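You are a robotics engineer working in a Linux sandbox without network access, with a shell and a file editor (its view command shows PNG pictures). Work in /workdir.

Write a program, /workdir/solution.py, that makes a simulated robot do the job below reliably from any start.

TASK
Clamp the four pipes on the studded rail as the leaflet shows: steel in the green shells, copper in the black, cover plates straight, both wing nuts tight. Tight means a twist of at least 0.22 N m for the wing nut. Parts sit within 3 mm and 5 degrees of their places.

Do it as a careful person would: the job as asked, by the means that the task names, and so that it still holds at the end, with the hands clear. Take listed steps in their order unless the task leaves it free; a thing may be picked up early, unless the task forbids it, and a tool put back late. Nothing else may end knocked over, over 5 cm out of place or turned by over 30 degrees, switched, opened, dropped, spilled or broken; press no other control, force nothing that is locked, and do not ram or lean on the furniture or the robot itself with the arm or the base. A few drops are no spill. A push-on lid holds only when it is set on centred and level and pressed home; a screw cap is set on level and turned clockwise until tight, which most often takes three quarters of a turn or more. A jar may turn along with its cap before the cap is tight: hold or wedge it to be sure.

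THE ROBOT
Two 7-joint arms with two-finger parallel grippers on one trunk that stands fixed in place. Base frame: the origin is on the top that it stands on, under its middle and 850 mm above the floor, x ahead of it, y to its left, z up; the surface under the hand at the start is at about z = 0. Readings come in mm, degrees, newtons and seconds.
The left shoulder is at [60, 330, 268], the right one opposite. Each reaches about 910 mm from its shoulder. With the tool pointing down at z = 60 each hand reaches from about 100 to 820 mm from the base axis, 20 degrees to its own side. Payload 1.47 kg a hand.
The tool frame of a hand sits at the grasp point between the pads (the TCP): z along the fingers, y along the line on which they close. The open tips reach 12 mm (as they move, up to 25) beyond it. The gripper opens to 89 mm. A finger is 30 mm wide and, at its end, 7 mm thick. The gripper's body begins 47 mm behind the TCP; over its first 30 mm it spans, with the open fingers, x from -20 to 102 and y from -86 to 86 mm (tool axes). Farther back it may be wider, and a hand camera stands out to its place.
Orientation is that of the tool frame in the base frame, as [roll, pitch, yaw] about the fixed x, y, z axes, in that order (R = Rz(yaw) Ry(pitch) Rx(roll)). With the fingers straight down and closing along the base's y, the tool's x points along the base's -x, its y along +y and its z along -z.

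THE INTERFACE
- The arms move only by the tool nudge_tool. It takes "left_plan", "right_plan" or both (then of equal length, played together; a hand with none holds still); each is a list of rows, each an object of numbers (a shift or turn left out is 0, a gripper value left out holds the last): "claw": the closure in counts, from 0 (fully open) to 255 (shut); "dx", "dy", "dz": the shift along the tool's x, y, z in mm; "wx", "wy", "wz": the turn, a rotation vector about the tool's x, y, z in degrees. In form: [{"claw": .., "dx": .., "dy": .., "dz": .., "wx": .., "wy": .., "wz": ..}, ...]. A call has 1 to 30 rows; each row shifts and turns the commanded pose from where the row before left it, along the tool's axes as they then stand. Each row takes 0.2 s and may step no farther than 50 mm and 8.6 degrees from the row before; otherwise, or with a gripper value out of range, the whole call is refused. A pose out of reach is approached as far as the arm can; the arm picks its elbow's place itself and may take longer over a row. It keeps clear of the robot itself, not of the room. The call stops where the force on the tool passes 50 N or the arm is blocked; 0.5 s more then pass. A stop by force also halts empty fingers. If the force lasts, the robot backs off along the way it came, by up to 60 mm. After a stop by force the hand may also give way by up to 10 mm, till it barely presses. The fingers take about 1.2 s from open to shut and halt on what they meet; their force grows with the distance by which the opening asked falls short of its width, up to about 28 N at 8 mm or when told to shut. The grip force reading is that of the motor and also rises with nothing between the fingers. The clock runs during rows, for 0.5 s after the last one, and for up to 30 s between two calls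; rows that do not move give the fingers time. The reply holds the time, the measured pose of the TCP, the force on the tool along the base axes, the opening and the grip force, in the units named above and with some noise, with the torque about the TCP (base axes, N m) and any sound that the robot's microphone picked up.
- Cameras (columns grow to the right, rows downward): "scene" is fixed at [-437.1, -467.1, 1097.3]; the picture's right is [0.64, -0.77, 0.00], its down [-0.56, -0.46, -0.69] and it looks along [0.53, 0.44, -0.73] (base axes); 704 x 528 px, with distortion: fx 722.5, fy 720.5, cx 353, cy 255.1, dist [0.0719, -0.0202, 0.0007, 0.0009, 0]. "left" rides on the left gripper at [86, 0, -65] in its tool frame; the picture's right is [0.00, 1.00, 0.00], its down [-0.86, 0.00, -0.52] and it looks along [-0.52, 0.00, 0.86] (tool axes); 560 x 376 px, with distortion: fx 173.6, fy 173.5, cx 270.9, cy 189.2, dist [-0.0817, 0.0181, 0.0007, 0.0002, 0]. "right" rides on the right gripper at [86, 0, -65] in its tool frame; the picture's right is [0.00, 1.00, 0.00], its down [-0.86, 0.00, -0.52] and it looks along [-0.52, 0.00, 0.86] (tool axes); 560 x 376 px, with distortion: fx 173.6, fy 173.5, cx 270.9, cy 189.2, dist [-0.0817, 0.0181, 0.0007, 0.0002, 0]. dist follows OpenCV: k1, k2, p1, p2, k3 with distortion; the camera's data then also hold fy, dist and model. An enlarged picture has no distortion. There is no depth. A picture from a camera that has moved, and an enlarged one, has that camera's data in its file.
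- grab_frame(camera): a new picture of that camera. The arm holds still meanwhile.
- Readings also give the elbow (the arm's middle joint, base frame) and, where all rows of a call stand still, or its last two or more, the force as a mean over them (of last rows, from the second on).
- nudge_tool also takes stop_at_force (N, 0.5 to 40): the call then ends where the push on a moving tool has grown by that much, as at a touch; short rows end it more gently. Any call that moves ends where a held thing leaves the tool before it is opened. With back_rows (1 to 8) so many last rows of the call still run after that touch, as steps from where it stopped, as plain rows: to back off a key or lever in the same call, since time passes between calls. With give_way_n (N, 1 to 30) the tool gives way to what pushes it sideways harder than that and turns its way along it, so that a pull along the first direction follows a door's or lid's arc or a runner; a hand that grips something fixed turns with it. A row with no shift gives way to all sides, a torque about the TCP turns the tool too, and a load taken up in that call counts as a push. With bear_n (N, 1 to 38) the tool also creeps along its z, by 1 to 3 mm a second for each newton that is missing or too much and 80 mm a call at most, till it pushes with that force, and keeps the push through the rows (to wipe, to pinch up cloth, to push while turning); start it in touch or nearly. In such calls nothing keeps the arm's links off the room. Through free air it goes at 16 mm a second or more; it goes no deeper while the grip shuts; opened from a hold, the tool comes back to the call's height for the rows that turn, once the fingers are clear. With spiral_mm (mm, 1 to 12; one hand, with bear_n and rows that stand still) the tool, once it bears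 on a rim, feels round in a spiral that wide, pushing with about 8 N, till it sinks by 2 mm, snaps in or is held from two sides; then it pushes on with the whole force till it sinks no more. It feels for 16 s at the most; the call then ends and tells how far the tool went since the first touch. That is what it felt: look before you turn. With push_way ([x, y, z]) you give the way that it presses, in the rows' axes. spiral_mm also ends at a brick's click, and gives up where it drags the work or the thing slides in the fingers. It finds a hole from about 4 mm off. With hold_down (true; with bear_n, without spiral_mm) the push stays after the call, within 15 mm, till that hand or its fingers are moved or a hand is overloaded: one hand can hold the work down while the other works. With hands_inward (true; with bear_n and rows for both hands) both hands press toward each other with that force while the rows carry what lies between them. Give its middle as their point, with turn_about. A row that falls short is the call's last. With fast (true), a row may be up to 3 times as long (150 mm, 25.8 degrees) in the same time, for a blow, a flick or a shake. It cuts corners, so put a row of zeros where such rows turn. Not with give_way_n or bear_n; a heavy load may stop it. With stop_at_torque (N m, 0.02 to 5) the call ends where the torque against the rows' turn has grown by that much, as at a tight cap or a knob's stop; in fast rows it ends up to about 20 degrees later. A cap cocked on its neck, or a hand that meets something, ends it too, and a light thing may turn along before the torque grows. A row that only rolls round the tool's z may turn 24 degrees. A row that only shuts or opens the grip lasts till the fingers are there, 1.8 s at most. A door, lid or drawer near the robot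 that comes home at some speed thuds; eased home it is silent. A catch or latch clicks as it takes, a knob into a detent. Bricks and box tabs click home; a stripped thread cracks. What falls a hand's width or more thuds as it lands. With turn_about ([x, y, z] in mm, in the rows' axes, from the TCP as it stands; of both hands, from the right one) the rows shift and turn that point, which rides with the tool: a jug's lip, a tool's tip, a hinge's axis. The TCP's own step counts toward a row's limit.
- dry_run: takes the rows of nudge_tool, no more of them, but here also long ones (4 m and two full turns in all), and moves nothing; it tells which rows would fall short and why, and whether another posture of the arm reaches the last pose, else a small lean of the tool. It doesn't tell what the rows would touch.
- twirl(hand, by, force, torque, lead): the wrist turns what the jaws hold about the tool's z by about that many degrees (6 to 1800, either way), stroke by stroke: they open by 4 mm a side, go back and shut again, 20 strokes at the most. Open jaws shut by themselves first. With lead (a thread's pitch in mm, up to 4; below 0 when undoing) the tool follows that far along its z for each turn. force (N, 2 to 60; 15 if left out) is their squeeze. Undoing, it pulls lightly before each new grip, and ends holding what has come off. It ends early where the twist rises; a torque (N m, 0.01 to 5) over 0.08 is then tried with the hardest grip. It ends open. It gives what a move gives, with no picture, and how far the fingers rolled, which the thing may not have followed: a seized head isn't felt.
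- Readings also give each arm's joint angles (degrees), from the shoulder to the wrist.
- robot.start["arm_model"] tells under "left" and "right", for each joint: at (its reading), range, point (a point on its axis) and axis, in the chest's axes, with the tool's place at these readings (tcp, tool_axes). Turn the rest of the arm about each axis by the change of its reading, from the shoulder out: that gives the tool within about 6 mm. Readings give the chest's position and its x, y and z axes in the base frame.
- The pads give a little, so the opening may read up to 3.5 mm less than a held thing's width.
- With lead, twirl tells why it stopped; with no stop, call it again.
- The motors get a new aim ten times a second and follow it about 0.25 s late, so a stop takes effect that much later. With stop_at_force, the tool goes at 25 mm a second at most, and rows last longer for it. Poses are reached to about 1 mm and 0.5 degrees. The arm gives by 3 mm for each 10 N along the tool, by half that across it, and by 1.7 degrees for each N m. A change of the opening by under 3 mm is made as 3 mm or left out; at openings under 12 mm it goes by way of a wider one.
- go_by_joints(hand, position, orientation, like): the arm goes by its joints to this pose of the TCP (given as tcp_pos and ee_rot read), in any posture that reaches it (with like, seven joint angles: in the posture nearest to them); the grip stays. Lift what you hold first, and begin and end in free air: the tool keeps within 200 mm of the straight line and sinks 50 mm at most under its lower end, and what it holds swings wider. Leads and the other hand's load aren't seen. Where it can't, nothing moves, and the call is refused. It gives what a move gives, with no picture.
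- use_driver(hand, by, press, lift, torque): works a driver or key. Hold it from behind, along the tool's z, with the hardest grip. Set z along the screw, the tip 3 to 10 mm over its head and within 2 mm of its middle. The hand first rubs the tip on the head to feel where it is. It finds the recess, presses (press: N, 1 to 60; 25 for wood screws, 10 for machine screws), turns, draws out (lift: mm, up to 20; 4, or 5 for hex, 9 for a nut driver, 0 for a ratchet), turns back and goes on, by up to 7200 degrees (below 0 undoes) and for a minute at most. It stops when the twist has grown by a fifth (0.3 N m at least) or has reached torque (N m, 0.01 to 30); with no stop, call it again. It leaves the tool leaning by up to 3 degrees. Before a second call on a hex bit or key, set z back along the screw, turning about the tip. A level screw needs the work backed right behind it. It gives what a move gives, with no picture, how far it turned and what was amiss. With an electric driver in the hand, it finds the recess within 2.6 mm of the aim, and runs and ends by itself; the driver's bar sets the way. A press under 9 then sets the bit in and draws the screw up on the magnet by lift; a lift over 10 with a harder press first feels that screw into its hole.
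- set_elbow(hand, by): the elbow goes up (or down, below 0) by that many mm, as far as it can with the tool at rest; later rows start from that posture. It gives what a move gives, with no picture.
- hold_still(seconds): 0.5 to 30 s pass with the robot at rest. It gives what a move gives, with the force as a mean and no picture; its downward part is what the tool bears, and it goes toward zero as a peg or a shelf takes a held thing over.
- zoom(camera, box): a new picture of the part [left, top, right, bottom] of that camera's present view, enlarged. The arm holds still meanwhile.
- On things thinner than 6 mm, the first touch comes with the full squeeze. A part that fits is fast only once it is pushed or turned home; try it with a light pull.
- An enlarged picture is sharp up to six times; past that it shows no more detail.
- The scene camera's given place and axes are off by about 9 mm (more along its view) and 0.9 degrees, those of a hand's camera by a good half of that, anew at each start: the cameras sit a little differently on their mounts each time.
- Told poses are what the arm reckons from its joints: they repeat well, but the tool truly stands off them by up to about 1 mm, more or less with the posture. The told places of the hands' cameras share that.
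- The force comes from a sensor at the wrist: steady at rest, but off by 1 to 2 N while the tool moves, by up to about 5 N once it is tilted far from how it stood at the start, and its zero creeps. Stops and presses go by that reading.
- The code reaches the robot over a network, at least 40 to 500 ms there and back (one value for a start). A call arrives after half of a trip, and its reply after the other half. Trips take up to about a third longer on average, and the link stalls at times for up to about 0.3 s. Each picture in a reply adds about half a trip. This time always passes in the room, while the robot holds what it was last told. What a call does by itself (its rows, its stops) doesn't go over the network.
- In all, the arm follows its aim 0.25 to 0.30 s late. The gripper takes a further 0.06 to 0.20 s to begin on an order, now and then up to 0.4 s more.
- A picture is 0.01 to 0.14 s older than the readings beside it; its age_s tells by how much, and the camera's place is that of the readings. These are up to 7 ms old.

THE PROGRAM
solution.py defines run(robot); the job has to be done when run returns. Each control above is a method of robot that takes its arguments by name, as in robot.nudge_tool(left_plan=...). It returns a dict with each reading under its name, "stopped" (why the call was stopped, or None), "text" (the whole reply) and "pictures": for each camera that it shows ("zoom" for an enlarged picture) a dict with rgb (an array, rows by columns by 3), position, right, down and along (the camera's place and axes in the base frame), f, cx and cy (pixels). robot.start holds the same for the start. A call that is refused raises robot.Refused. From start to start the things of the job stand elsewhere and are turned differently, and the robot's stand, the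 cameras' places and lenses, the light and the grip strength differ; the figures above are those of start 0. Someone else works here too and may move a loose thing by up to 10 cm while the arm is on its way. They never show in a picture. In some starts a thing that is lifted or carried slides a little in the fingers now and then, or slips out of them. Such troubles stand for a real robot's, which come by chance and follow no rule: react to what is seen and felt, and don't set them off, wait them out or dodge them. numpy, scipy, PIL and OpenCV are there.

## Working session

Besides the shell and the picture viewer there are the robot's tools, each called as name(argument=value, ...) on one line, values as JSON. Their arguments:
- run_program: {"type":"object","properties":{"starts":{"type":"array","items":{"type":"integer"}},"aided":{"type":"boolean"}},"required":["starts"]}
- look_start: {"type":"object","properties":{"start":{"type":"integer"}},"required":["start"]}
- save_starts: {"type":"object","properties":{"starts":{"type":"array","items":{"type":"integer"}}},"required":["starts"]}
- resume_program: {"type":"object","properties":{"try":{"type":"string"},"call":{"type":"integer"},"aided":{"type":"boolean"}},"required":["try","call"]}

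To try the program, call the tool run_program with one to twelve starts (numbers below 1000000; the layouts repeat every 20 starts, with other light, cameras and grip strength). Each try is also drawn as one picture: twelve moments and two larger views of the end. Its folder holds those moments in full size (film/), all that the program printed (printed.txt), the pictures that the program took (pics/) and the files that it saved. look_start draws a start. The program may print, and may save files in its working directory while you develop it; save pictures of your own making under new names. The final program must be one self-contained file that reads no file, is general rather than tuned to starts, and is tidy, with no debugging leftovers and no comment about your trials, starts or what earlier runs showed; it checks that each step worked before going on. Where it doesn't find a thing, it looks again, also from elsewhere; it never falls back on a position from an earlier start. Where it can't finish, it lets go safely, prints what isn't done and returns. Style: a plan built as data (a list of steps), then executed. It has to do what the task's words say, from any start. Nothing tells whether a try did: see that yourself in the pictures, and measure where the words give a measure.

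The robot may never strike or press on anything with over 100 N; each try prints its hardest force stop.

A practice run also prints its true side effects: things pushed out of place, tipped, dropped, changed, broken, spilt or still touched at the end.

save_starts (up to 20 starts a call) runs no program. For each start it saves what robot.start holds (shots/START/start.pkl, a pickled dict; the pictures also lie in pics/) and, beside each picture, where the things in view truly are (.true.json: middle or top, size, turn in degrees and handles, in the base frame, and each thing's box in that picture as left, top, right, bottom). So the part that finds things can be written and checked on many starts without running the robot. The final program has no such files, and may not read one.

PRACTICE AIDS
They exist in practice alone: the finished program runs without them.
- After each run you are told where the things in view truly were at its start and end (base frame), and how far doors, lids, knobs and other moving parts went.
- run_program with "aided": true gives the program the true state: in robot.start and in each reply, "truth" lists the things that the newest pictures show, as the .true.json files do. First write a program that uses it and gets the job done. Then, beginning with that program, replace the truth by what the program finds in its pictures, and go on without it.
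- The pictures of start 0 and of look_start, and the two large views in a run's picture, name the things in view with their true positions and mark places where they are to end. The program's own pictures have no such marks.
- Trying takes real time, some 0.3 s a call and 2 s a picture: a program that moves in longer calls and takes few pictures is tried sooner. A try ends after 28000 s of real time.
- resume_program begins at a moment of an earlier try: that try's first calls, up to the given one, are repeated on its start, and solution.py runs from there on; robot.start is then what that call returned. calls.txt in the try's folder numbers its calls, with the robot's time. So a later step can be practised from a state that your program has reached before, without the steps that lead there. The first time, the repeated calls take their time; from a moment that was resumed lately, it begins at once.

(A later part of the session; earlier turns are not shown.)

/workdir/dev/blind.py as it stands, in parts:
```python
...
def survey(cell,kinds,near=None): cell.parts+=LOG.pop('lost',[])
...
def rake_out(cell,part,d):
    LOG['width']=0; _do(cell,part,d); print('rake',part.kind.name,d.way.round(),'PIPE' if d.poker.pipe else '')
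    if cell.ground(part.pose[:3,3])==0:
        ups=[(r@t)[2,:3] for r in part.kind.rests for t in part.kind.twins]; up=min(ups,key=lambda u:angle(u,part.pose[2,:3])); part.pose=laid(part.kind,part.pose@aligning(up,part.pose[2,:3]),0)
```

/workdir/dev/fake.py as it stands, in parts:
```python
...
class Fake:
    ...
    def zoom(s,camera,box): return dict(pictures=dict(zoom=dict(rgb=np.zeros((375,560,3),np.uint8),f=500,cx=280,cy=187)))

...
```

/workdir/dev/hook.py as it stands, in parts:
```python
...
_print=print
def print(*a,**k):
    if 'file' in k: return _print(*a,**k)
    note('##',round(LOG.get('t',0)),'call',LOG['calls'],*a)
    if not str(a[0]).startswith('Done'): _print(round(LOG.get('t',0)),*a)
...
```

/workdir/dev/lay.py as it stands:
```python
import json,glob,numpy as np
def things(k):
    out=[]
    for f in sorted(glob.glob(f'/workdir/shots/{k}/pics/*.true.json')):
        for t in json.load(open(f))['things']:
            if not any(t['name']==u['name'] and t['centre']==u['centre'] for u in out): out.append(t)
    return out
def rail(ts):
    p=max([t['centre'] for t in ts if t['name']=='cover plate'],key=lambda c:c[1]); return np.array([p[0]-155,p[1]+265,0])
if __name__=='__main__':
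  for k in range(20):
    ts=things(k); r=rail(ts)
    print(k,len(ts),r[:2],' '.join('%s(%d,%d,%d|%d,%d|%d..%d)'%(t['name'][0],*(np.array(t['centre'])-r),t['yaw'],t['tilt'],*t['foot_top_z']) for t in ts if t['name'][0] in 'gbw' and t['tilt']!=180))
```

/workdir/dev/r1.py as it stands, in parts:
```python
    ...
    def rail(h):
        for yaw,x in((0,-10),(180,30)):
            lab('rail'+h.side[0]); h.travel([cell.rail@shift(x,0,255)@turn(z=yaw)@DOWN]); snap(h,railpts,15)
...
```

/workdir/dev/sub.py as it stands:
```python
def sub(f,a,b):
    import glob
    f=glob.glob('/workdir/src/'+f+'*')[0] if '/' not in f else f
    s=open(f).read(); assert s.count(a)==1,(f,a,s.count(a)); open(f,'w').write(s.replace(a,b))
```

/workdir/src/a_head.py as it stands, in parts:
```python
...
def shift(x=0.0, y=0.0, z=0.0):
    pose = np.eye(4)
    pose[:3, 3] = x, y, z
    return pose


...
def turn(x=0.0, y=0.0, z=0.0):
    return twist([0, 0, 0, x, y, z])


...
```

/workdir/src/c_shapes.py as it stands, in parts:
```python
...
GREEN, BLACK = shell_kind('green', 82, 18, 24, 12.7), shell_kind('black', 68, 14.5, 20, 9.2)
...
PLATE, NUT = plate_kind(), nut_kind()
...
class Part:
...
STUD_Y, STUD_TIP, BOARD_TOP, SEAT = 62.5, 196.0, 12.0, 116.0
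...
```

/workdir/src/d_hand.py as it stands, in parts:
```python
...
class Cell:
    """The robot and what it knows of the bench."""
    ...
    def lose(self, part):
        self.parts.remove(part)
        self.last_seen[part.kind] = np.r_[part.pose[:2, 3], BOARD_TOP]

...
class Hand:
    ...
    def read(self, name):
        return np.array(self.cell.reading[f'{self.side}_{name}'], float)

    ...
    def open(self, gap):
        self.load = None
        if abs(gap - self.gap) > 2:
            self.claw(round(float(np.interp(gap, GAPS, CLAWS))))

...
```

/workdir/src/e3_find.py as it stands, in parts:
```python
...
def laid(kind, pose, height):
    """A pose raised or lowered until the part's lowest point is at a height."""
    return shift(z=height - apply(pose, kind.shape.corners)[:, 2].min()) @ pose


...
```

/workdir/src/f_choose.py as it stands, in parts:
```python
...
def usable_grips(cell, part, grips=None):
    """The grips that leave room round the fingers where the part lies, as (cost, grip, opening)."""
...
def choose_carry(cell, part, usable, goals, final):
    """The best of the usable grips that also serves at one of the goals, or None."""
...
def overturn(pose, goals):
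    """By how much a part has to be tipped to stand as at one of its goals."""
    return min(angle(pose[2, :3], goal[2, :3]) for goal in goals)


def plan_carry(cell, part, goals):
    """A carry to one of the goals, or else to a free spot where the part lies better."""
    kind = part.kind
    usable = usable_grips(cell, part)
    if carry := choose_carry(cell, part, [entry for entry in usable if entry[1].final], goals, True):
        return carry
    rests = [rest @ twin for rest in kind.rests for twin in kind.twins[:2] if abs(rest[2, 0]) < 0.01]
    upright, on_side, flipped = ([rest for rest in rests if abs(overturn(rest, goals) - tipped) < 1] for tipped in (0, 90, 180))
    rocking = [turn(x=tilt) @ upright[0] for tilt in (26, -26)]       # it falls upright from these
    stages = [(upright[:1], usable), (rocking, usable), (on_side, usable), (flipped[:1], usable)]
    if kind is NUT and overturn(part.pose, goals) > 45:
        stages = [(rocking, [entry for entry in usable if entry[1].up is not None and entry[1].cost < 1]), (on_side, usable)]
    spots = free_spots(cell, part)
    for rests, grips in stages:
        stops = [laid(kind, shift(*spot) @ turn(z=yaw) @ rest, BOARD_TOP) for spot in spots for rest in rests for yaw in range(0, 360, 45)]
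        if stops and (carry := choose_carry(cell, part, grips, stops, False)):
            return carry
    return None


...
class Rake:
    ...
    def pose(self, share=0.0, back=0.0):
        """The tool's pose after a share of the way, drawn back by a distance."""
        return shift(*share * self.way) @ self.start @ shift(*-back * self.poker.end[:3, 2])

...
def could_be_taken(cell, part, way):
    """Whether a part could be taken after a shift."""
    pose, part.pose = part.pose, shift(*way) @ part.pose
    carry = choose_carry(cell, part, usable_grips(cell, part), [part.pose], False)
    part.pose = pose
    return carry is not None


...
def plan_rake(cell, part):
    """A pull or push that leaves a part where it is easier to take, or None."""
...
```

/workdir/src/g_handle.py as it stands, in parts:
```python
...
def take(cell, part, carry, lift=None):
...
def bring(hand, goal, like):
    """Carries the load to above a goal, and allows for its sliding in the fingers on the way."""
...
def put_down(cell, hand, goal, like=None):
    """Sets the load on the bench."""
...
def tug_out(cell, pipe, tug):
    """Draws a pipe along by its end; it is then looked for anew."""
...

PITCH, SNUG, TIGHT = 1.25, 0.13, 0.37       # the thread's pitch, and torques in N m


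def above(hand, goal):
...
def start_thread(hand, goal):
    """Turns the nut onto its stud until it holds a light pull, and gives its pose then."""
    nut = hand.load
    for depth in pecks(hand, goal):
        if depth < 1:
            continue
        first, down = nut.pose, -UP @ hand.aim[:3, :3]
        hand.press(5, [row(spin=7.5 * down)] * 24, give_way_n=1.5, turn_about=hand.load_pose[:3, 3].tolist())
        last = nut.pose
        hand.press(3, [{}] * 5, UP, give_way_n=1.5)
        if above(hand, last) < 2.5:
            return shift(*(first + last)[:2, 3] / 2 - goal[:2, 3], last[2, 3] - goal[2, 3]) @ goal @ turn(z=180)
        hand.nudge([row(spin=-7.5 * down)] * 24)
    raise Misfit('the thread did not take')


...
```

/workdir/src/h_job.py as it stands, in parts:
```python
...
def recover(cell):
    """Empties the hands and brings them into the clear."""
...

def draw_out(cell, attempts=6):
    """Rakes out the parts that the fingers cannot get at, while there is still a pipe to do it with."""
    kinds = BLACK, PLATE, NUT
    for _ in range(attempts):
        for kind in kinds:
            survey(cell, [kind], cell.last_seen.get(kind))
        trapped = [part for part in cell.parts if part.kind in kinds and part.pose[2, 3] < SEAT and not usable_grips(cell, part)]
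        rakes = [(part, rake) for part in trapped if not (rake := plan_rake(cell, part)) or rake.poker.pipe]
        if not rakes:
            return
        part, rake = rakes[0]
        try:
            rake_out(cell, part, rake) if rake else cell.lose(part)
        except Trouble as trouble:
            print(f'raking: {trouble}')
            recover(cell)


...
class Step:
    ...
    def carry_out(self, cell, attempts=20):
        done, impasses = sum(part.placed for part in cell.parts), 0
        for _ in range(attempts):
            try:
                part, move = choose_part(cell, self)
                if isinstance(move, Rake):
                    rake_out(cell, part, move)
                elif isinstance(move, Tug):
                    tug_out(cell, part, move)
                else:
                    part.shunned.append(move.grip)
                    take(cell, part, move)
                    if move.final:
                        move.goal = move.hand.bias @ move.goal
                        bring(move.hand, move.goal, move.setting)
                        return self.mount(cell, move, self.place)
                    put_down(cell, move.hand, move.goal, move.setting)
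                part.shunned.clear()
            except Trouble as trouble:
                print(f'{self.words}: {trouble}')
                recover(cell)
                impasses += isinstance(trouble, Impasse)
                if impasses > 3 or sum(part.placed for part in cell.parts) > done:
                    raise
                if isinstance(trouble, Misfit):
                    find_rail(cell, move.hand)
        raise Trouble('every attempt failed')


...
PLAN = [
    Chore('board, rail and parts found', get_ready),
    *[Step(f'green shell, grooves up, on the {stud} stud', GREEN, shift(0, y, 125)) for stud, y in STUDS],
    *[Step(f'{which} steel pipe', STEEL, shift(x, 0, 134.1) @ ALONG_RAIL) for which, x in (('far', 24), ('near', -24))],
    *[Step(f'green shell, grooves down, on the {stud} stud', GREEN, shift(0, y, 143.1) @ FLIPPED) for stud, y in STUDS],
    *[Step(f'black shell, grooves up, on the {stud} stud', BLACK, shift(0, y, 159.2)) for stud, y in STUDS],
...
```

```bash
cd /workdir; cat src/e3_find.py; sed -n '225,282p' src/c_shapes.py
```

```text
# ---------------------------------------------------------------- finding pipes

CAPS = -109.0, 109.0        # where the coloured caps are along a pipe


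def spread_out(*axes):
    """All combinations of steps along some axes, each given as its reach to both sides and its number of steps."""
    return np.array(list(itertools.product(*(np.linspace(-reach, reach, count) for reach, count in axes))))


def cap_merits(view, kind, poses, caps, solids):
    """How clearly these caps of a pipe show, for each of a stack of poses round the middle one."""
    tint, eye, pose = view.tone @ np.float32(kind.cap_tint), view.camera[:3, 3], poses[len(poses) // 2]
    ring = np.array([(x, *point) for x in caps for point in arc(0, 0, kind.shape.half[1], count=73)])
    points, normals = apply(pose, ring), unit(ring * (0, 1, 1)) @ pose[:3, :3].T
    facing = (unit(eye - points) * normals).sum(1) > 0.25
    seen = facing & view.shows(view.where(points), 6) & ~hidden_by([*solids, *view.fingers()], eye, points)
    if seen.sum() < 10:
        return np.zeros(len(poses))
    inner, cap, outer = (sample(tint, view.where(apply(poses, ring[seen] * (1 + x / CAPS[1], 1, 1)))) for x in (-2.5, 0, 2.5))
    return (cap - 0.6 * inner - 0.4 * outer).sum(1) / max(seen.sum(), 0.5 * facing.sum())


def fit_pipe(view, kind, pose, solids, along, aside):
    """The fit of a pipe that may lie so far along and aside from a pose."""
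    for fineness in (1, 0.25):
        moves = fineness * spread_out((along, 25), (aside, 13), (aside / 2, 7))
        trials = np.array([pose @ twist([x, y, 0, 0, 0, yaw]) for x, y, yaw in moves])
        merits = cap_merits(view, kind, trials, CAPS, solids)
        pose = trials[np.argmax(merits * (1 - moves ** 2 @ (0, 0.003, 0.015)))]
    return Fit(merits.max(), merits.max(), pose)


def likely_pipes(cell, view, kind):
    """Poses at which a view shows a long bar, lightest along its middle, that is not a known pipe; the clearest first."""
    known = [part for part in cell.parts if part.kind.is_pipe and part.pose[2, 3] < SEAT]
    steps, flank, middle = np.arange(-340, 341, 2), round(kind.shape.half[1] / 3), view.point(view.size / 2, 30)
    grid = middle + np.dstack([*np.meshgrid(steps, steps), np.zeros((len(steps),) * 2)])
    pixels, found = view.where(grid), []
    shown = view.shows(pixels)
    shown[shown] = ~hidden_by(cell.screens(*known) + view.robot, view.camera[:3, 3], grid[shown])
    layers = np.dstack([sample(view.tone.mean(2), pixels), sample(view.likeness(kind.colour), pixels) * shown])
    for yaw in range(0, 180, 3):
        turned = cv2.warpAffine(layers, cv2.getRotationMatrix2D((len(steps) // 2,) * 2, yaw, 1), shown.shape)
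        turned = cv2.blur(turned, (5, 1))
        flanks = np.array([np.roll(turned, side * flank, 0) for side in (1, -1)])
        signs = np.clip((turned[..., 0] - flanks[..., 0].max(0)) / 0.1, -1, 1) * np.minimum(2 * flanks[..., 1].min(0), 1)
        merits = cv2.blur(signs, (111, 1), borderType=cv2.BORDER_CONSTANT)
        found += [(line.max(), shift(*middle) @ turn(z=yaw) @ shift(steps[np.argmax(line)], y))
                  for y, line in zip(steps, merits) if line.max() > 0.35]
    taken = [part.pose for part in known if part.kind is kind]
    for _, pose in sorted(found, key=lambda entry: -entry[0]):
        if all(np.abs(apply(inverse(other) @ pose, [(-50, 0, 0), (50, 0, 0)])[:, 1]).max() > 16 for other in taken):
            taken.append(pose)
            yield pose


def locate_cap(views, kind, pose, cap, reach, solids):
    """The fit of a pipe that is shifted, within a reach, until one of its caps shows as it does in both views."""
    sight = apply(pose, (cap, 0, 0)) - views[0].camera[:3, 3]
    moves = spread_out((reach, 49), (reach / 4, 9), (reach, 27)) @ np.array([pose[:3, 0], pose[:3, 1], sight / sight[2]])
    trials = np.tile(pose, (len(moves), 1, 1))
    trials[:, :3, 3] += moves
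    merits = np.min([cap_merits(view, kind, trials, [cap], solids) for view in views], 0)
    return Fit(merits.max(), merits.max(), trials[np.argmax(merits)])


def view_caps(cell, hand, pose):
    """For each cap of a pipe, a view from where the hand is, and one from a step away, if possible along the pipe."""
    start, caps = hand.aim, apply(pose, np.outer(CAPS, (1, 0, 0)))

    def drawback(way):
        seen = apply(inverse(start @ hand.camera), caps - way)
        cramped = finger_room(cell.solids(), shift(*way)[None] @ start, [hand.gap])[0] < 25
        return (np.abs(seen[:, :2]) / seen[:, 2:] / (1.5, 1)).max() - abs(way @ pose[:3, 0]) / 300 + 10 * cramped

    way = min((apply(turn(z=yaw), 90 * pose[:3, 0]) for yaw in (0, 180, 45, -45, 135, -135)), key=drawback)
    first = [snap(hand, cap, 75) for cap in caps]
    hand.retreat(shift(*way) @ start)
    second = [snap(hand, cap, 75) for cap in caps]
    hand.retreat(start)
    return list(zip(first, second))


def rolled(pose, way):
    """A pipe's pose, turned about its axis until its z points this way as nearly as it can."""
    _, y, z = way @ pose[:3, :3]
    return pose @ turn(x=np.degrees(np.arctan2(-y, z)))


def locate_pipe(cell, hand, kind, pose):
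    """The fit of a pipe near a pose, at any height and tilt: its clearer cap is located, and it is swung round that to suit the other."""
    sights, solids = dict(zip(CAPS, view_caps(cell, hand, pose))), cell.screens()
    toward_eye = sights[CAPS[0]][0].camera[:3, 3] - pose[:3, 3]
    for reach in (40, 16, 6):
        pose = rolled(pose, toward_eye)
        fits = {cap: locate_cap(views, kind, pose, cap, reach, solids) for cap, views in sights.items()}
        other, cap = sorted(fits, key=lambda cap: fits[cap].quality)
        turns = spread_out((reach, 161), (reach / 8, 15))
        trials = np.array([fits[cap].pose @ shift(cap) @ turn(y=pitch, z=yaw) @ shift(-cap) for pitch, yaw in turns])
        merits = sum(cap_merits(view, kind, trials, [other], []) for view in sights[other])
        pose = trials[np.argmax(merits - turns ** 2 @ (0.0003, 0.01))]
    points = apply(pose, kind.shape.points)
    sunk = max((cell.ground(points) - points[:, 2]).max() - 3, 0)
    return Fit(fits[cap].quality, fits[cap].evidence, shift(*sunk * toward_eye / toward_eye[2]) @ rolled(pose, UP))


# ---------------------------------------------------------------- finding parts

def laid(kind, pose, height):
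    """A pose raised or lowered until the part's lowest point is at a height."""
    return shift(z=height - apply(pose, kind.shape.corners)[:, 2].min()) @ pose


def seated(cell, kind, pose, eye, flat=False):
    """A pose slid along the line of sight until the part touches what is under it; if flat, what is under its middle."""
    way = (pose[:3, 3] - eye) / (eye[2] - pose[2, 3])
    steps = np.arange(-30, 40, 0.2)[:, None, None] * way
    points = apply(pose, kind.shape.points[::3]) + steps
    touching = (points[..., 2] <= cell.ground(pose[:3, 3] + steps if flat else points) + 0.1).any(1)
    return shift(*steps[np.argmax(touching), 0]) @ pose


def lying_poses(cell, kind, point, margin):
    """The poses in which a part may lie at a point: flat on something, or leaning over the board's edge."""
    bases = [(np.eye(4), float(cell.ground(point)))]
    local = apply(inverse(cell.board @ BOARD[0]), point)[:2]
    for axis, beyond in enumerate(np.abs(local) - BOARD[1][:2]):
        if -margin < beyond < kind.shape.half[0]:
            edge = np.cross(UP, cell.board[:3, axis] * np.sign(local[axis]))
            bases += [(twist([0, 0, 0, *edge * tilt]), 0.0) for tilt in (14, 28)]
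    for rest, (tilt, height) in itertools.product(kind.rests, bases):
        for yaw in np.arange(0, 180 if abs(rest[2, 2]) > 0.99 else 360, kind.yaw_step):
            yield laid(kind, shift(*point) @ tilt @ turn(z=yaw) @ rest, height)


def fit_part(view, kind, pose, solids, spread, reaches, axes=np.eye(4)):
    return refine(view, kind.shape, kind.colour, pose, spread, reaches, solids, axes)


def polish(cell, view, kind, pose, solids):
    """The best fit of a lying part near a pose; it lies flat unless a tilt fits clearly better."""
    eye = view.camera[:3, 3]
    free = fit_part(view, kind, seated(cell, kind, pose, eye), solids, [4, 4, 0.01, 7, 7, 7], [4, 3, 2, 1.5])
    free = fit_part(view, kind, seated(cell, kind, free.pose, eye), solids, [3, 3, 0.01, 5, 5, 5], [2, 1.2, 0.8])
    ups = [(rest @ twin)[2, :3] for rest in kind.rests for twin in kind.twins]
    up = min(ups, key=lambda up: angle(up, free.pose[2, :3]))
    if (tilt := angle(up, free.pose[2, :3])) > 16:
        return free
    level = seated(cell, kind, free.pose @ aligning(up, free.pose[2, :3]), eye, flat=True)
    flat = fit_part(view, kind, level, solids, [3, 3, 0.01, 0.01, 0.01, 4], [2.5, 1.5, 1, 0.8])
    return flat if flat.quality > free.quality - 0.07 * (tilt < 7) else free


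def level_wings(cell, pose):
    """A nut's pose with its wings as level as the ground lets them be: it rolls at the least touch."""
    ups = [(rest @ twin)[2, :3] for rest in NUT.rests for twin in NUT.twins if rest[2, 0] == 0]
    level = pose @ aligning(min(ups, key=lambda up: angle(up, pose[2, :3])), pose[2, :3])
    height = cell.ground(pose[:3, 3] + [(*edge, 0) for edge in arc(0, 0, 4)]).max()
    for roll in sorted(range(-36, 37, 3), key=abs):
        trial = laid(NUT, level @ turn(z=roll), height)
        points = apply(trial, NUT.shape.points)
        if (points[:, 2] > cell.ground(points) - 0.5).all():
            return trial
    return pose


def on_top(cell, view, kind, pose, solids, without):
    """For a part that would be partly inside others at a pose, the fit that has it lying on them; else None."""
    others = [part for part in cell.parts if part is not without and part.pose[2, 3] < SEAT]
    ways = np.arange(40)[:, None] * unit(view.camera[:3, 3] - pose[:3, 3])
    points = apply(pose, kind.shape.filling) + ways[:, None]
    clear = distance_to_boxes(points, [solid for part in others for solid in part.solids()]).min(1) > -1.5
    if clear[0] or any(np.linalg.norm(pose[:3, 3] + ways - part.pose[:3, 3], axis=1).min() < 12 for part in others):
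        return None
    pose = shift(*ways[np.argmax(clear)]) @ pose
    pose = fit_part(view, kind, pose, solids, [4, 4, 4, 7, 7, 7], [4, 3, 2, 1.5]).pose
    return fit_part(view, kind, pose, solids, [3, 3, 3, 5, 5, 5], [2, 1.2, 0.8])


def identify(cell, view, kind, point, radius, guess=None, without=None):
    """The best fit of a part within a radius of a point: of a pipe as high as guessed, of others in any way that they may lie."""
    solids = in_the_way(view, cell.screens(without) + moved(cell.board, [LEAFLET_RIM]), point, radius + kind.shape.half[0])
    if kind.is_pipe:
        return fit_pipe(view, kind, fit_pipe(view, kind, guess, solids, radius + 2, 8).pose, solids, 6, 4)
    scanner = Scanner(view, kind.colour, view.scale(point), kind.grain)
    trials = [scanner.place(kind.shape, pose, radius) for pose in lying_poses(cell, kind, point, radius)]
    trials.sort(key=lambda trial: -trial[0])
    poses = [guess] * (guess is not None) + [pose for _, pose in trials[:kind.trials]]
    fits = [polish(cell, view, kind, pose, solids) for pose in poses]
    raised = [top for fit in fits if (top := on_top(cell, view, kind, fit.pose, solids, without)) and top.quality > 1.5 * kind.least]
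    fit = max(fits + raised, key=lambda fit: fit.evidence)
    return Fit(fit.quality, fit.evidence, level_wings(cell, fit.pose)) if kind is NUT and fit not in raised else fit


def signs_of(view, kind, size):
    """For each pixel, how much it looks like a piece of a part of this kind and size."""
    span = size * view.scale(view.point(view.size / 2, 20))
    edges = np.sort([blur(layer, 0.35 * span) for layer in view.edges()], 0)
    if kind is NUT:
        return blur(cv2.dilate(view.likeness(kind.colour), np.ones((9, 9))), 0.2 * span) * edges[:4].mean(0) / 0.25
    return view.likeness(kind.colour) * np.minimum(edges[-3] / 0.04, 1)


def likely_points(cell, view, kind):
    """Points at which a view may show a part that is not yet known, the likeliest first."""
    step, size = 3, min(kind.shape.half[0], 40)
    xs, ys = np.meshgrid(np.arange(-300, 320, step), np.arange(-620, 560, step), indexing='ij')
    grid = apply(cell.board, np.c_[xs.ravel(), ys.ravel(), np.full(xs.size, 20)])
    pixels = view.where(grid).reshape(*xs.shape, 2)
    signs = sample(signs_of(view, kind, size), pixels) * view.shows(pixels)
    while True:
        lit = np.flatnonzero(signs > 0.02)
        hiding = [(pose, half + 5) for pose, half in cell.screens() + view.robot]
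        signs.flat[lit[hidden_by(hiding, view.camera[:3, 3], grid[lit])]] = 0
        heap = blur(signs, 0.45 * size / step)
        if heap.max() < 0.12:
            return
        point = grid[np.argmax(heap)]
        signs[np.linalg.norm(grid - point, axis=1).reshape(xs.shape) < size] = 0
        yield point


def likely_fits(cell, view, kind):
    """Close fits at the places where a view may show a part that is not yet known."""
    hand, size = view.hand, kind.shape.half[0]
    if kind.is_pipe:
        wide = snap(hand, view.point(view.size / 2, 30), 300)
        yield from (locate_pipe(cell, hand, kind, pose) for pose in likely_pipes(cell, wide, kind))
        return
    for point in likely_points(cell, view, kind):
        fit = identify(cell, snap(hand, point, 1.5 * size + 6), kind, point, 0.5 * size + 6)
        if 0.5 < fit.quality / kind.least < 1.8:        # perhaps only a piece of the part was met
            fit = identify(cell, snap(hand, fit.pose[:3, 3], 2 * size + 6), kind, fit.pose[:3, 3], size + 6, fit.pose)
        yield fit


def admit(cell, kind, fit):
    """Adds the part that a fit shows, if the fit is good and the part a new one."""
    if fit.quality > kind.least and distance_to_boxes(fit.pose[None, :3, 3], cell.screens())[0] > min(kind.shape.half.min() - 2, 6):
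        cell.parts.append(Part(kind, fit.pose))
        return True
    return False


def discover(cell, view, kind):
    """Adds the parts that a view shows, at their places on the board or elsewhere."""
    for home in (cell.board @ shift(*place) for place in kind.homes):
        point = home[:3, 3]
        if view.shows(view.where(point), 30) and distance_to_boxes(point[None], cell.screens())[0] > 3:
            fit = identify(cell, snap(view.hand, point, kind.shape.half[0] + 8), kind, point, 8, home)
            _, aside, _, _, _, yaw = untwist(inverse(home) @ fit.pose)
            if not kind.is_pipe or abs(aside) + abs(yaw) < 4:       # else the pipe rides on its slot's lips
                admit(cell, kind, fit)
    failures, fits = 0, likely_fits(cell, view, kind)
    while failures < 3 and cell.count(kind) < kind.count and (fit := next(fits, None)):
        failures += not admit(cell, kind, fit)


def survey(cell, kinds, near=None):
    """Looks over the bench, from one side and then from another, until all parts of these kinds are known."""
    spots = list(apply(cell.board, SPOTS))
    if near is not None:
        spots = [near, near] + sorted(spots, key=lambda spot: np.linalg.norm(spot - near))
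    for spot in spots * 2:
        missing, key = [kind for kind in kinds if cell.count(kind) < kind.count], tuple(np.round(spot / 20))
        if not missing:
            break
        if hand := go_to_see(cell, spot, 310, (14, 4, 26), unlike=cell.eyes.get(key)):
            view = snap(hand, spot, 190)
            cell.eyes[key] = view.camera[:3, 3]
            for kind in missing:
                discover(cell, view, kind)
@dataclass(eq=False)
class Part:
    kind: Kind
    pose: np.ndarray
    placed: bool = False
    shunned: list = field(default_factory=list)     # the grips that have failed on it

    def solids(self):
        return moved(self.pose, self.kind.solids)


# ---------------------------------------------------------------- the fixture, seen from the middle of the rail's foot

STUD_Y, STUD_TIP, BOARD_TOP, SEAT = 62.5, 196.0, 12.0, 116.0
TABLE = box((-1000, -2000, -100), (2000, 2000, 0))
BOARD = box((-105, -425, 0), (285, 417, BOARD_TOP))
BOARD_SHAPE = Shape([Prism(rectangle(-105, -425, 285, 417), 0, BOARD_TOP)], spacing=6)
BLOCKS = [box((130, y - 12, 0), (180, y + 12, 21)) for y in (-265, -330)]
RACK_BARS = [box((x - 9, 224, 0), (x + 9, 422, 20)) for x in (-12, 122)]
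SUPPORTS = [BOARD, *BLOCKS, *RACK_BARS]
SPOTS = [(x, y, BOARD_TOP) for x, y in ((190, -340), (-20, -330), (-30, -150), (-110, 20), (72, 0), (55, 325), (-130, 200), (70, -500))]


def rail_shape():
    """The rail's top, with its middle at the height of the seats."""
    studs = [Prism(arc(0, y, 4), 0, STUD_TIP - SEAT) for y in (-STUD_Y, STUD_Y)]
    plates = [Prism(rectangle(-42, y - 20, 42, y + 20), -3, 0) for y in (-STUD_Y, STUD_Y)]
    marks = mark(arc(0, 0, 9.5), -3, 1)
    for side in (1, -1):
        marks += mark([(-7, 40 * side), (-7, 27 * side), (7, 27 * side), (7, 40 * side)], -3, 1, closed=False)
        marks += mark([(-40, 100 * side), (40, 100 * side)], -3, 1, closed=False)
    return Shape(studs + plates, marks)


def finger_shape(gap):
    """The outer edges of the fingers' ends as the hand's camera sees them, in the tool's frame."""
    x, y, z = np.eye(3)
    edges = [((16, 6.63, -5), (16, 6.63, -28), x, y), ((16, 2.5, -3.35), (16, 6, -3.35), x, z),
             ((10, 0.4, -1.15), (-10, 0.4, -1.15), -y, z), ((-16.15, 0.4, -5), (-16.15, 0.4, -23), -y, -x),
             ((5.1, 13.5, -11), (5.1, 13.5, -28), x, y), ((5.1, 9.5, -9.5), (5.1, 12.5, -9.5), x, z)]
    tip = np.array([0.75, gap / 2, finger_reach(gap)])
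    return Shape([], [((tip + a) * side, (tip + b) * side, first * side, second * side, False)
                      for a, b, first, second in edges for side in ((1, 1, 1), (1, -1, 1))], spacing=0.6)


RAIL = rail_shape()
RAIL_SOLIDS = [box((-50, -100, 0), (50, 100, SEAT)), *[box((-4, y - 4, SEAT), (4, y + 4, STUD_TIP)) for y in (-STUD_Y, STUD_Y)],
               *[box((-30, y - 20, SEAT), (30, y + 20, 121)) for y in (-STUD_Y, STUD_Y)]]
FLAT_FIXTURE = [BOARD, *BLOCKS, *moved(shift(z=11), RACK_BARS)]
TALL_FIXTURE = [
    *[box((95, y - 7, 0), (285, y + 7, 66)) for y in (-196, 196)], box((95, -210, 62), (285, 210, 74)),
    box((0, -212, -14), (302, 212, 1), shift(96, 0, 73) @ turn(y=-60)), box((170, -140, 62), (275, 140, 280)),
    box((314, -900, 0), (450, 900, 101)), box((450, -1500, 0), (600, 1500, 1500)),
    box((-80, -900, 0), (90, -530, 25)), box((-150, -900, 0), (450, -605, 80)), box((-150, -900, 0), (450, -640, 260)),
    box((5, 523, 0), (50, 900, 30)), box((-150, 550, 0), (50, 900, 55)), box((-150, 575, 0), (85, 900, 70)),
    box((85, 640, 0), (450, 900, 260))]
LEAFLET_RIM = box((90, -215, 60), (100, 215, 76))       # edges that show this near to it are not to be trusted
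UNSEEN = [box((150, -900, 0), (900, 900, 210)), box((440, -900, 0), (900, 900, 335))]      # kept clear of until the board is found
```

```bash
cd /workdir; cat dev/dry.py; cat dev/dryall.sh; cat dev/fab.py | head -40; cat dev/sub.py; diff -r src bak/src_054 && echo same
```

```text
# run a dev script on the kinematic stand-in: dry.py layout files...
import sys,os
exec(open('/workdir/dev/load.py').read()); exec(open('/workdir/dev/fake.py').read())
import shutil; D=os.environ.get('DRY','/tmp/dry'); shutil.rmtree(D,ignore_errors=True); os.makedirs(D); os.chdir(D)
LOG={'n':0,'label':'','truth':lay.things(int(sys.argv[1])),'calls':0}
for f in sys.argv[2:]: exec(compile(open('/workdir/dev/'+f).read(),f,'exec'))
run(Fake(int(sys.argv[1])))
#!/bin/bash
# dry run on the given layouts, two at a time
cd /workdir
one(){ DRY=/tmp/dry$1 timeout 1500 python3 dev/dry.py $1 hook.py blind.py > /tmp/dry_$1.txt 2>&1; }
export -f one
printf '%s\n' "$@" | xargs -P2 -I{} bash -c 'one {}'
for k in "$@"; do echo "== $k: $(grep -c ' take ' /tmp/dry$k/log.txt) takes"; awk '{$1="";print}' /tmp/dry_$k.txt | uniq -c | cut -c1-170; done
"""fab.py statefile n out : the state with the first n steps' parts mounted and all others unknown"""
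exec(open('/workdir/dev/load.py').read())
S=pickle.load(open(sys.argv[1],'rb')); n=int(sys.argv[2]); keep=sys.argv[4:]
steps=[s for s in PLAN if isinstance(s,Step)][:n]
S['parts']=[(s.kind.name,S['rail']@s.place,True) for s in steps]+[p for p in S['parts'] if not p[2] and any(k in p[0]+' %d'%round(p[1][1,3]-S['board'][1,3],-1) for k in keep)]
print([(p[0],(p[1][:3,3]-S['board'][:3,3]).round()) for p in S['parts'][n:]])
pickle.dump(S,open(sys.argv[3],'wb'))
def sub(f,a,b):
    import glob
    f=glob.glob('/workdir/src/'+f+'*')[0] if '/' not in f else f
    s=open(f).read(); assert s.count(a)==1,(f,a,s.count(a)); open(f,'w').write(s.replace(a,b))
same
```

```bash
cd /workdir; cat dev/blind.py dev/fake.py; cat dev/off.py; ls runs/041_start196/s*.pkl | tr '\n' ' '; python3 - <<'E'
from PIL import Image
import glob
fs=sorted(glob.glob('runs/054_start216/pics/*zoom.png'))
import re
n=[int(f.split('/')[-1][:3]) for f in fs]; print(n)
E
```

```text
# perception replaced by the model, for checking the logic and the ways offline
class _V:
    def __init__(s,hand): s.hand=hand; s.name='-'
def snap(hand,points,margin): return _V(hand)
def get_ready(cell):
    ts=things_of(cell.robot.start['truth']); cell.board=cell.rail=truth_rail(ts); cell.parts=[truth_part(t,cell.rail) for t in ts]
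def identify(cell,views,kind,point,radius,guess=None,without=None):
    if kind is NUT and 1<angle(guess[:3,2],UP)<35: guess=laid(kind,guess@aligning(UP,guess[2,:3]),12)
    return Fit(1,1,guess)
def fit_on_rail(cell,view,part,pose): return Fit(1,1,pose)
def fit_rail(cell,views,rail,*a): return Fit(1,1,rail)
def seen_in_hand(hand,*a): return hand.load_pose
def feed_over_stud(hand,goal): hand.glide(goal@inverse(hand.load_pose))
_g=grasp
def grasp(hand,part,grip): LOG['width']=grip.width; _g(hand,part,grip)
def _nut(cell,carry,place):
    h=carry.hand; p=h.load; h.glide(carry.goal@inverse(h.load_pose)); release(h); p.pose=carry.goal; p.placed=True
for _s in PLAN[-2:]: _s.mount=_nut
_co=Step.carry_out
def carry_out(step,cell):
    try: _co(step,cell,6)
    except Trouble as e:
        survey(cell,[]); p=min((p for p in cell.parts if p.kind is step.kind and not p.placed),key=lambda p:overturn(p.pose,step.goals(cell))); print('FAILED',step.words,p.pose[:3,3]-cell.rail[:3,3]); p.pose=step.goals(cell)[0]; p.placed=True
Step.carry_out=carry_out; PLAN[0].carry_out=get_ready
def sink(hand,goal,distance): hand.glide(goal@inverse(hand.load_pose))
_lo=lay_on
def lay_on2(cell,carry,place):
    h=carry.hand; p=h.load; h.glide(carry.goal@inverse(h.load_pose)); release(h); p.pose=carry.goal; p.placed=True
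for _s in PLAN: _s.mount=lay_on2
def survey(cell,kinds,near=None): cell.parts+=LOG.pop('lost',[])
def _lose(cell,p): cell.parts.remove(p); LOG.setdefault('lost',[]).append(p)
Cell.lose=_lose
_do=rake_out
def rake_out(cell,part,d):
    LOG['width']=0; _do(cell,part,d); print('rake',part.kind.name,d.way.round(),'PIPE' if d.poker.pipe else '')
    if cell.ground(part.pose[:3,3])==0:
        ups=[(r@t)[2,:3] for r in part.kind.rests for t in part.kind.twins]; up=min(ups,key=lambda u:angle(u,part.pose[2,:3])); part.pose=laid(part.kind,part.pose@aligning(up,part.pose[2,:3]),0)
import lay
class Fake:
    class Refused(Exception): pass
    def __init__(s,k):
        s.start=pickle.load(open(f'/workdir/shots/{k}/start.pkl','rb')); s.start['truth']=lay.things(k); s.r={k:v for k,v in s.start.items() if k not in('pictures','truth')}
        s.ch={h:Chain(s.start['arm_model'][h],shift(*s.start['chest position']),h=='left') for h in('left','right')}; s.n=0; s.verbose=False
    def set(s,h,q):
        T=s.ch[h].tool(q); s.r=dict(s.r); s.r[h+'_joint angles']=list(q); s.r[h+'_tcp_pos']=list(T[:3,3]); s.r[h+'_ee_rot']=list(Rotation.from_matrix(T[:3,:3]).as_euler('xyz',degrees=True)); s.r['stopped']=None; s.r['text']=''
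        return s.r
    def go_by_joints(s,hand,position,orientation,like):
        s.r['time_s']+=1+np.abs(np.array(like)-s.r[hand+'_joint angles']).max()/45
        if s.verbose: print('   go',hand,np.round(position),np.round(like))
        return s.set(hand,like)
    def nudge_tool(s,left_plan=None,right_plan=None,**o):
        h='left' if left_plan else 'right'; q=np.array(s.r[h+'_joint angles']); T=s.ch[h].tool(q)
        for r in left_plan or right_plan:
            T=T@twist([r.get(k,0) for k in('dx','dy','dz','wx','wy','wz')]); q=s.ch[h].solve(T,[q])[0][0]
            if 'claw' in r: s.r[h+'_finger_gap']=float(np.interp(r['claw'],CLAWS[::-1],GAPS[::-1])) if r['claw']<255 else LOG.get('width',0)
        return s.set(h,q)
    def zoom(s,camera,box): return dict(pictures=dict(zoom=dict(rgb=np.zeros((375,560,3),np.uint8),f=500,cx=280,cy=187)))

def restore(v,k):
    """A cell on the stand-in in the state of a saved view."""
    robot=Fake(k); cell=Cell(robot); cell.board,cell.rail,cell.parts=v.cell.board,v.cell.rail,v.cell.parts
    for i,h in enumerate(cell.hands):
        if 'joints' in v.d: q=v.d['joints'][i]
        else:
            B=np.array([p[:3,3] for p,_ in v.d['robot'][20*i:20*i+20]])
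            if h.side==v.hand.side:
                Q,ok=h.chain.solve(v.tool,USUAL_POSTURE+50*np.random.default_rng(1).normal(0,1,(1500,7))); Q=Q[ok&(h.chain.slack(Q)>0)]
                e=np.abs(h.chain.balls(Q)[0][:,:20]-B).max((1,2)); q=Q[e.argmin()]
            else: q=PARKED
        cell.reading=robot.set(h.side,q); h.aim=h.pose
    return robot,cell
def why(h,q):
    c,r=h.balls(np.array([q]),h.body()); link=np.r_[h.chain.ball_link,np.full(len(h.body()),7)]; m,far,near=link>1,link>4,link<3
    oc,orr=h.other.balls(h.other.joints[None],h.other.body())
    return 'bench %.0f other %.0f mast %.0f self %.0f slack %.0f'%((distance_to_boxes(c[:,m],h.cell.solids())-r[m]).min(),distance_between_balls(c,r,oc[0],orr)[0],distance_between_balls(c[:,m],r[m],MAST_BALLS[:,:3],MAST_BALLS[:,3])[0],distance_between_balls(c[:,far],r[far],c[:,near],r[near])[0],h.chain.slack(q))
def offline(f,k=0):
    S=pickle.load(open(f,'rb')); robot=Fake(k); cell=restore_state(robot,S,False); robot.r=dict(S['reading']); return cell
exec(open('/workdir/dev/load.py').read()); exec(open('/workdir/dev/fake.py').read()); LOG={}
_h=open('/workdir/dev/hook.py').read(); exec(_h[_h.index('def restore_state'):])
runs/041_start196/s068_choose.pkl runs/041_start196/s089_choose.pkl runs/041_start196/s108_choose.pkl runs/041_start196/s133_choose.pkl runs/041_start196/s150_choose.pkl runs/041_start196/s167_choose.pkl runs/041_start196/s184_choose.pkl runs/041_start196/s204_choose.pkl runs/041_start196/s237_choose.pkl runs/041_start196/s253_choose.pkl runs/041_start196/s289_choose.pkl runs/041_start196/s313_choose.pkl runs/041_start196/s332_choose.pkl runs/041_start196/s347_choose.pkl runs/041_start196/s364_choose.pkl runs/041_start196/s382_choose.pkl runs/041_start196/s399_choose.pkl runs/041_start196/s419_choose.pkl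 runs/041_start196/s438_choose.pkl runs/041_start196/s457_choose.pkl runs/041_start196/s544_choose.pkl runs/041_start196/s568_choose.pkl runs/041_start196/s578_choose.pkl runs/041_start196/s600_choose.pkl runs/041_start196/s616_choose.pkl runs/041_start196/s626_choose.pkl runs/041_start196/s650_choose.pkl runs/041_start196/s666_choose.pkl runs/041_start196/s688_choose.pkl runs/041_start196/s701_choose.pkl runs/041_start196/s720_choose.pkl runs/041_start196/s744_choose.pkl [4, 7, 9, 11, 15, 18, 20, 23, 25, 30, 33, 35, 38, 42, 43, 44, 45, 46, 47, 48, 49, 50, 51, 52, 53, 55, 56, 57, 60, 61, 62, 63, 64, 65, 67, 68, 69, 74, 75, 76, 77, 78, 84, 89, 94, 104, 109, 114, 119, 128, 136, 147, 165, 169, 183, 187, 191, 195, 202, 206, 210, 214, 221, 226, 230, 236, 243, 250, 281, 286, 287, 288, 293, 322, 326, 327, 328, 329, 331, 332, 334, 335, 336, 339, 343, 347, 353, 358, 363, 367, 373, 376, 380, 385, 391, 398, 424, 428, 429, 430, 431, 434, 435, 436, 442, 476, 480, 481, 482, 483, 487, 499, 503, 515, 519, 523, 527, 533, 538, 547, 552, 553, 557, 566, 571, 579, 583, 591, 596, 597, 599, 600]
```

```bash
cd /workdir; python3 - <<'E'
exec(open('dev/sub.py').read())
sub('g_','''PITCH, SNUG, TIGHT = 1.25, 0.13, 0.37       # the thread's pitch, and torques in N m
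''','''PITCH, SNUG, TIGHT = 1.25, 0.13, 0.37       # the thread's pitch, and torques in N m
THREAD_START = 6.0, 8.0     # between these heights above its seat a nut is when its thread has just taken
''')
sub('g_','''            return shift(*(first + last)[:2, 3] / 2 - goal[:2, 3], last[2, 3] - goal[2, 3]) @ goal @ turn(z=180)
''','''            height = np.clip(last[2, 3] - goal[2, 3], *THREAD_START)
            return shift(*(first + last)[:2, 3] / 2 - goal[:2, 3], height) @ goal @ turn(z=180)
''')
sub('f_','''def plan_carry(cell, part, goals):
    """A carry to one of the goals, or else to a free spot where the part lies better."""
    kind = part.kind
    usable = usable_grips(cell, part)
    if carry := choose_carry(cell, part, [entry for entry in usable if entry[1].final], goals, True):
        return carry
    rests''','''def plan_carry(cell, part, goals):
    """A carry to one of the goals, or else to a stop on the way."""
    usable = [entry for entry in usable_grips(cell, part) if entry[1].final]
    return choose_carry(cell, part, usable, goals, True) or plan_stop(cell, part, goals)


def plan_stop(cell, part, goals):
    """A carry to a free spot where a part lies better for reaching one of its goals, or None."""
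    kind, usable = part.kind, usable_grips(cell, part)
    rests''')
s=open('src/h_job.py').read()
a,b=s.index('def draw_out'),s.index('@dataclass\nclass Chore')
s=s[:a]+'''def shift_part(cell, part, move):
    """Pushes, draws or carries a part to a better place on the bench."""
    if isinstance(move, Rake):
        rake_out(cell, part, move)
    elif isinstance(move, Tug):
        tug_out(cell, part, move)
    else:
        part.shunned.append(move.grip)
        take(cell, part, move)
        put_down(cell, move.hand, move.goal, move.setting)
    part.shunned.clear()


def shut_in(cell, part, steps):
    """Whether a part would be out of reach with all that these steps mount on the rail."""
    present = cell.parts
    cell.parts = present + [Part(step.kind, cell.rail @ step.place) for step in steps]
    within_reach = could_be_taken(cell, part, np.zeros(3))
    cell.parts = present
    return not within_reach


def draw_out(cell, attempts=12):
    """Brings the parts that would be out of reach later into the open, while there is still a pipe to rake with."""
    steps = [step for step in PLAN if isinstance(step, Step)]
    goals = {step.kind: step.goals(cell) for step in steps if step.kind in (BLACK, PLATE, NUT)}
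    for _ in range(attempts):
        for kind in goals:
            survey(cell, [kind], cell.last_seen.get(kind))
        loose = [part for part in cell.parts if part.kind in goals and part.pose[2, 3] < SEAT]
        if not (part := next((part for part in loose if shut_in(cell, part, steps)), None)):
            return
        try:
            move = plan_stop(cell, part, goals[part.kind]) or plan_rake(cell, part)
            shift_part(cell, part, move) if move else cell.lose(part)
        except Trouble as trouble:
            print(f'drawing out: {trouble}')
            recover(cell)


'''+s[b:]
open('src/h_job.py','w').write(s)
sub('h_','''                if isinstance(move, Rake):
                    rake_out(cell, part, move)
                elif isinstance(move, Tug):
                    tug_out(cell, part, move)
                else:
                    part.shunned.append(move.grip)
                    take(cell, part, move)
                    if move.final:
                        move.goal = move.hand.bias @ move.goal
                        bring(move.hand, move.goal, move.setting)
                        return self.mount(cell, move, self.place)
                    put_down(cell, move.hand, move.goal, move.setting)
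                part.shunned.clear()
''','''                if isinstance(move, Carry) and move.final:
                    part.shunned.append(move.grip)
                    take(cell, part, move)
                    move.goal = move.hand.bias @ move.goal
                    bring(move.hand, move.goal, move.setting)
                    return self.mount(cell, move, self.place)
                shift_part(cell, part, move)
''')
E
cat > dev/gap.py <<'E'
# start at draw_out, with a part put at a given place
import time
_gr=get_ready
def get_ready2(cell):
    _gr(cell)
    for s in [s for s in ALL if isinstance(s,Step)][:8]:
        p=min((p for p in cell.parts if p.kind is s.kind and not p.placed),key=lambda p:overturn(p.pose,s.goals(cell))); p.pose=s.goals(cell)[0]; p.placed=True
    if os.environ.get('POS'):
        k,x,y,yaw=os.environ['POS'].split(','); kind=dict(b=BLACK,p=PLATE,n=NUT)[k]
        p=[p for p in cell.parts if p.kind is kind and not p.placed][0]
        p.pose=laid(kind,cell.board@shift(float(x),float(y))@turn(z=float(yaw)),12)
ALL=list(PLAN); PLAN[0].carry_out=get_ready2
def run(robot):
    cell=Cell(robot); get_ready2(cell); t=time.time(); 
    sp=shift_part
    def sp2(cell,part,move): _print('  shift',part.kind.name,(part.pose[:3,3]-cell.board[:3,3]).round(),type(move).__name__,move.hand.side); sp(cell,part,move)
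    globals()['shift_part']=sp2
    draw_out(cell); _print('drawn out %.0fs'%(time.time()-t))
    if os.environ.get('POS'):
        for s in ALL[10:]: s.carry_out(cell)
E
one(){ POS=$2 DRY=/tmp/dry_$1_$2 timeout 500 python3 dev/dry.py $1 hook.py blind.py gap.py 2>&1 | sed "s/^/[$1 $2] /" | cut -c1-170; }; export -f one
time (printf '%s\n' b,80,-138,114 b,80,-138,66 b,78,-107,90 b,75,-165,90 | xargs -P2 -I{} bash -c 'one 16 {}')
```

```text
[16 b,80,-138,66]   shift black shell [  80. -138.   19.] Rake left
[16 b,80,-138,66] 11 rake black shell [-85. -85.   0.] 
[16 b,80,-138,66] drawn out 4s
[16 b,80,-138,66]   shift black shell [  29. -189.   19.] Carry left
[16 b,80,-138,66]   shift black shell [  15. -295.   19.] Carry right
[16 b,80,-138,66]   shift black shell [  15. -295.   27.] Carry right
[16 b,80,-138,66]   shift wing nut [  63. -432.    9.] Carry right
[16 b,80,-138,66]   shift wing nut [  30. -310.   20.] Carry right
[16 b,80,-138,66]   shift wing nut [ 282. -241.   20.] Carry right
[16 b,80,-138,66]   shift wing nut [  30. -310.   20.] Carry right
[16 b,80,-138,114]   shift black shell [  80. -138.   19.] Rake left
[16 b,80,-138,114] 33 rake black shell [-85. -85.   0.] PIPE
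[16 b,80,-138,114] drawn out 16s
[16 b,80,-138,114]   shift black shell [  29. -189.   19.] Carry left
[16 b,80,-138,114]   shift black shell [  15. -295.   27.] Carry right
[16 b,80,-138,114]   shift wing nut [  63. -432.    9.] Carry right
[16 b,80,-138,114]   shift wing nut [  30. -310.   20.] Carry right
[16 b,80,-138,114]   shift wing nut [ 282. -241.   20.] Carry right
[16 b,80,-138,114]   shift wing nut [  30. -310.   20.] Carry right
[16 b,78,-107,90]   shift black shell [  78. -107.   19.] Rake right
[16 b,78,-107,90] 13 rake black shell [ -31. -116.    0.] 
[16 b,78,-107,90] drawn out 5s
[16 b,78,-107,90]   shift black shell [  59. -177.   19.] Carry left
[16 b,78,-107,90]   shift black shell [ -30. -235.   19.] Carry right
[16 b,78,-107,90]   shift black shell [  15. -295.   27.] Carry right
[16 b,78,-107,90]   shift wing nut [  63. -432.    9.] Carry right
[16 b,78,-107,90]   shift wing nut [  30. -310.   20.] Carry right
[16 b,78,-107,90]   shift wing nut [ 282. -241.   20.] Carry right
[16 b,78,-107,90]   shift wing nut [  30. -310.   20.] Carry right
[16 b,75,-165,90]   shift black shell [  75. -165.   19.] Rake right
[16 b,75,-165,90] 13 rake black shell [-85. -85.   0.] 
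[16 b,75,-165,90] drawn out 4s
[16 b,75,-165,90]   shift black shell [  24. -216.   19.] Carry right
[16 b,75,-165,90]   shift black shell [  15. -295.   27.] Carry right
[16 b,75,-165,90]   shift wing nut [  63. -432.    9.] Carry right
[16 b,75,-165,90]   shift wing nut [  30. -310.   20.] Carry right
[16 b,75,-165,90]   shift wing nut [ 282. -241.   20.] Carry right
[16 b,75,-165,90]   shift wing nut [  30. -310.   20.] Carry right
real	1m13.423s
user	2m21.945s
sys	0m1.715s
```

```bash
cd /workdir; one(){ DRY=/tmp/dry_$1 timeout 500 python3 dev/dry.py $1 hook.py blind.py gap.py 2>&1 | sed "s/^/[$1] /" | cut -c1-170; }; export -f one
time (seq 0 19 | xargs -P2 -I{} bash -c 'one {}')
cat > dev/gapold.py <<'E'
def run(robot):
    cell=Cell(robot); get_ready2(cell)
    p=[p for p in cell.parts if p.kind is BLACK and not p.placed][0]
    for x,y,yaw in((80,-138,114),(80,-138,66),(80,-138,24),(79,-139,112)):
        p.pose=laid(BLACK,cell.board@shift(x,y)@turn(z=yaw),12)
        r=plan_rake(cell,p); _print((x,y,yaw),'usable',len(usable_grips(cell,p)),'takeable now',could_be_taken(cell,p,np.zeros(3)),'rake',r and ('pipe' if r.poker.pipe else 'fingers'))
E
python3 dev/dry.py 16 hook.py blind.py gap.py gapold.py
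```

```text
[0] drawn out 2s
[1] drawn out 3s
[2] drawn out 2s
[3] drawn out 2s
[4] drawn out 3s
[5] drawn out 2s
[6] drawn out 2s
[8] drawn out 2s
[7]   shift wing nut [ 219. -226.   20.] Carry right
[7] drawn out 8s
[9]   shift wing nut [ 280. -332.   20.] Rake right
[9] 8 rake wing nut [-85. -85.   0.] 
[9] drawn out 6s
[10] drawn out 3s
[11] drawn out 2s
[12] drawn out 2s
[13] drawn out 2s
[14] drawn out 2s
[15] drawn out 2s
[16] drawn out 3s
[17] drawn out 2s
[18]   shift wing nut [ 248. -248.   20.] Rake right
[18] 8 rake wing nut [-16. -58.   0.] 
[18] drawn out 5s
[19] drawn out 3s
(80, -138, 114) usable 0 takeable now False rake pipe
(80, -138, 66) usable 0 takeable now False rake fingers
(80, -138, 24) usable 30 takeable now True rake fingers
(79, -139, 112) usable 0 takeable now False rake pipe
real	0m46.181s
user	1m23.118s
sys	0m6.965s
```

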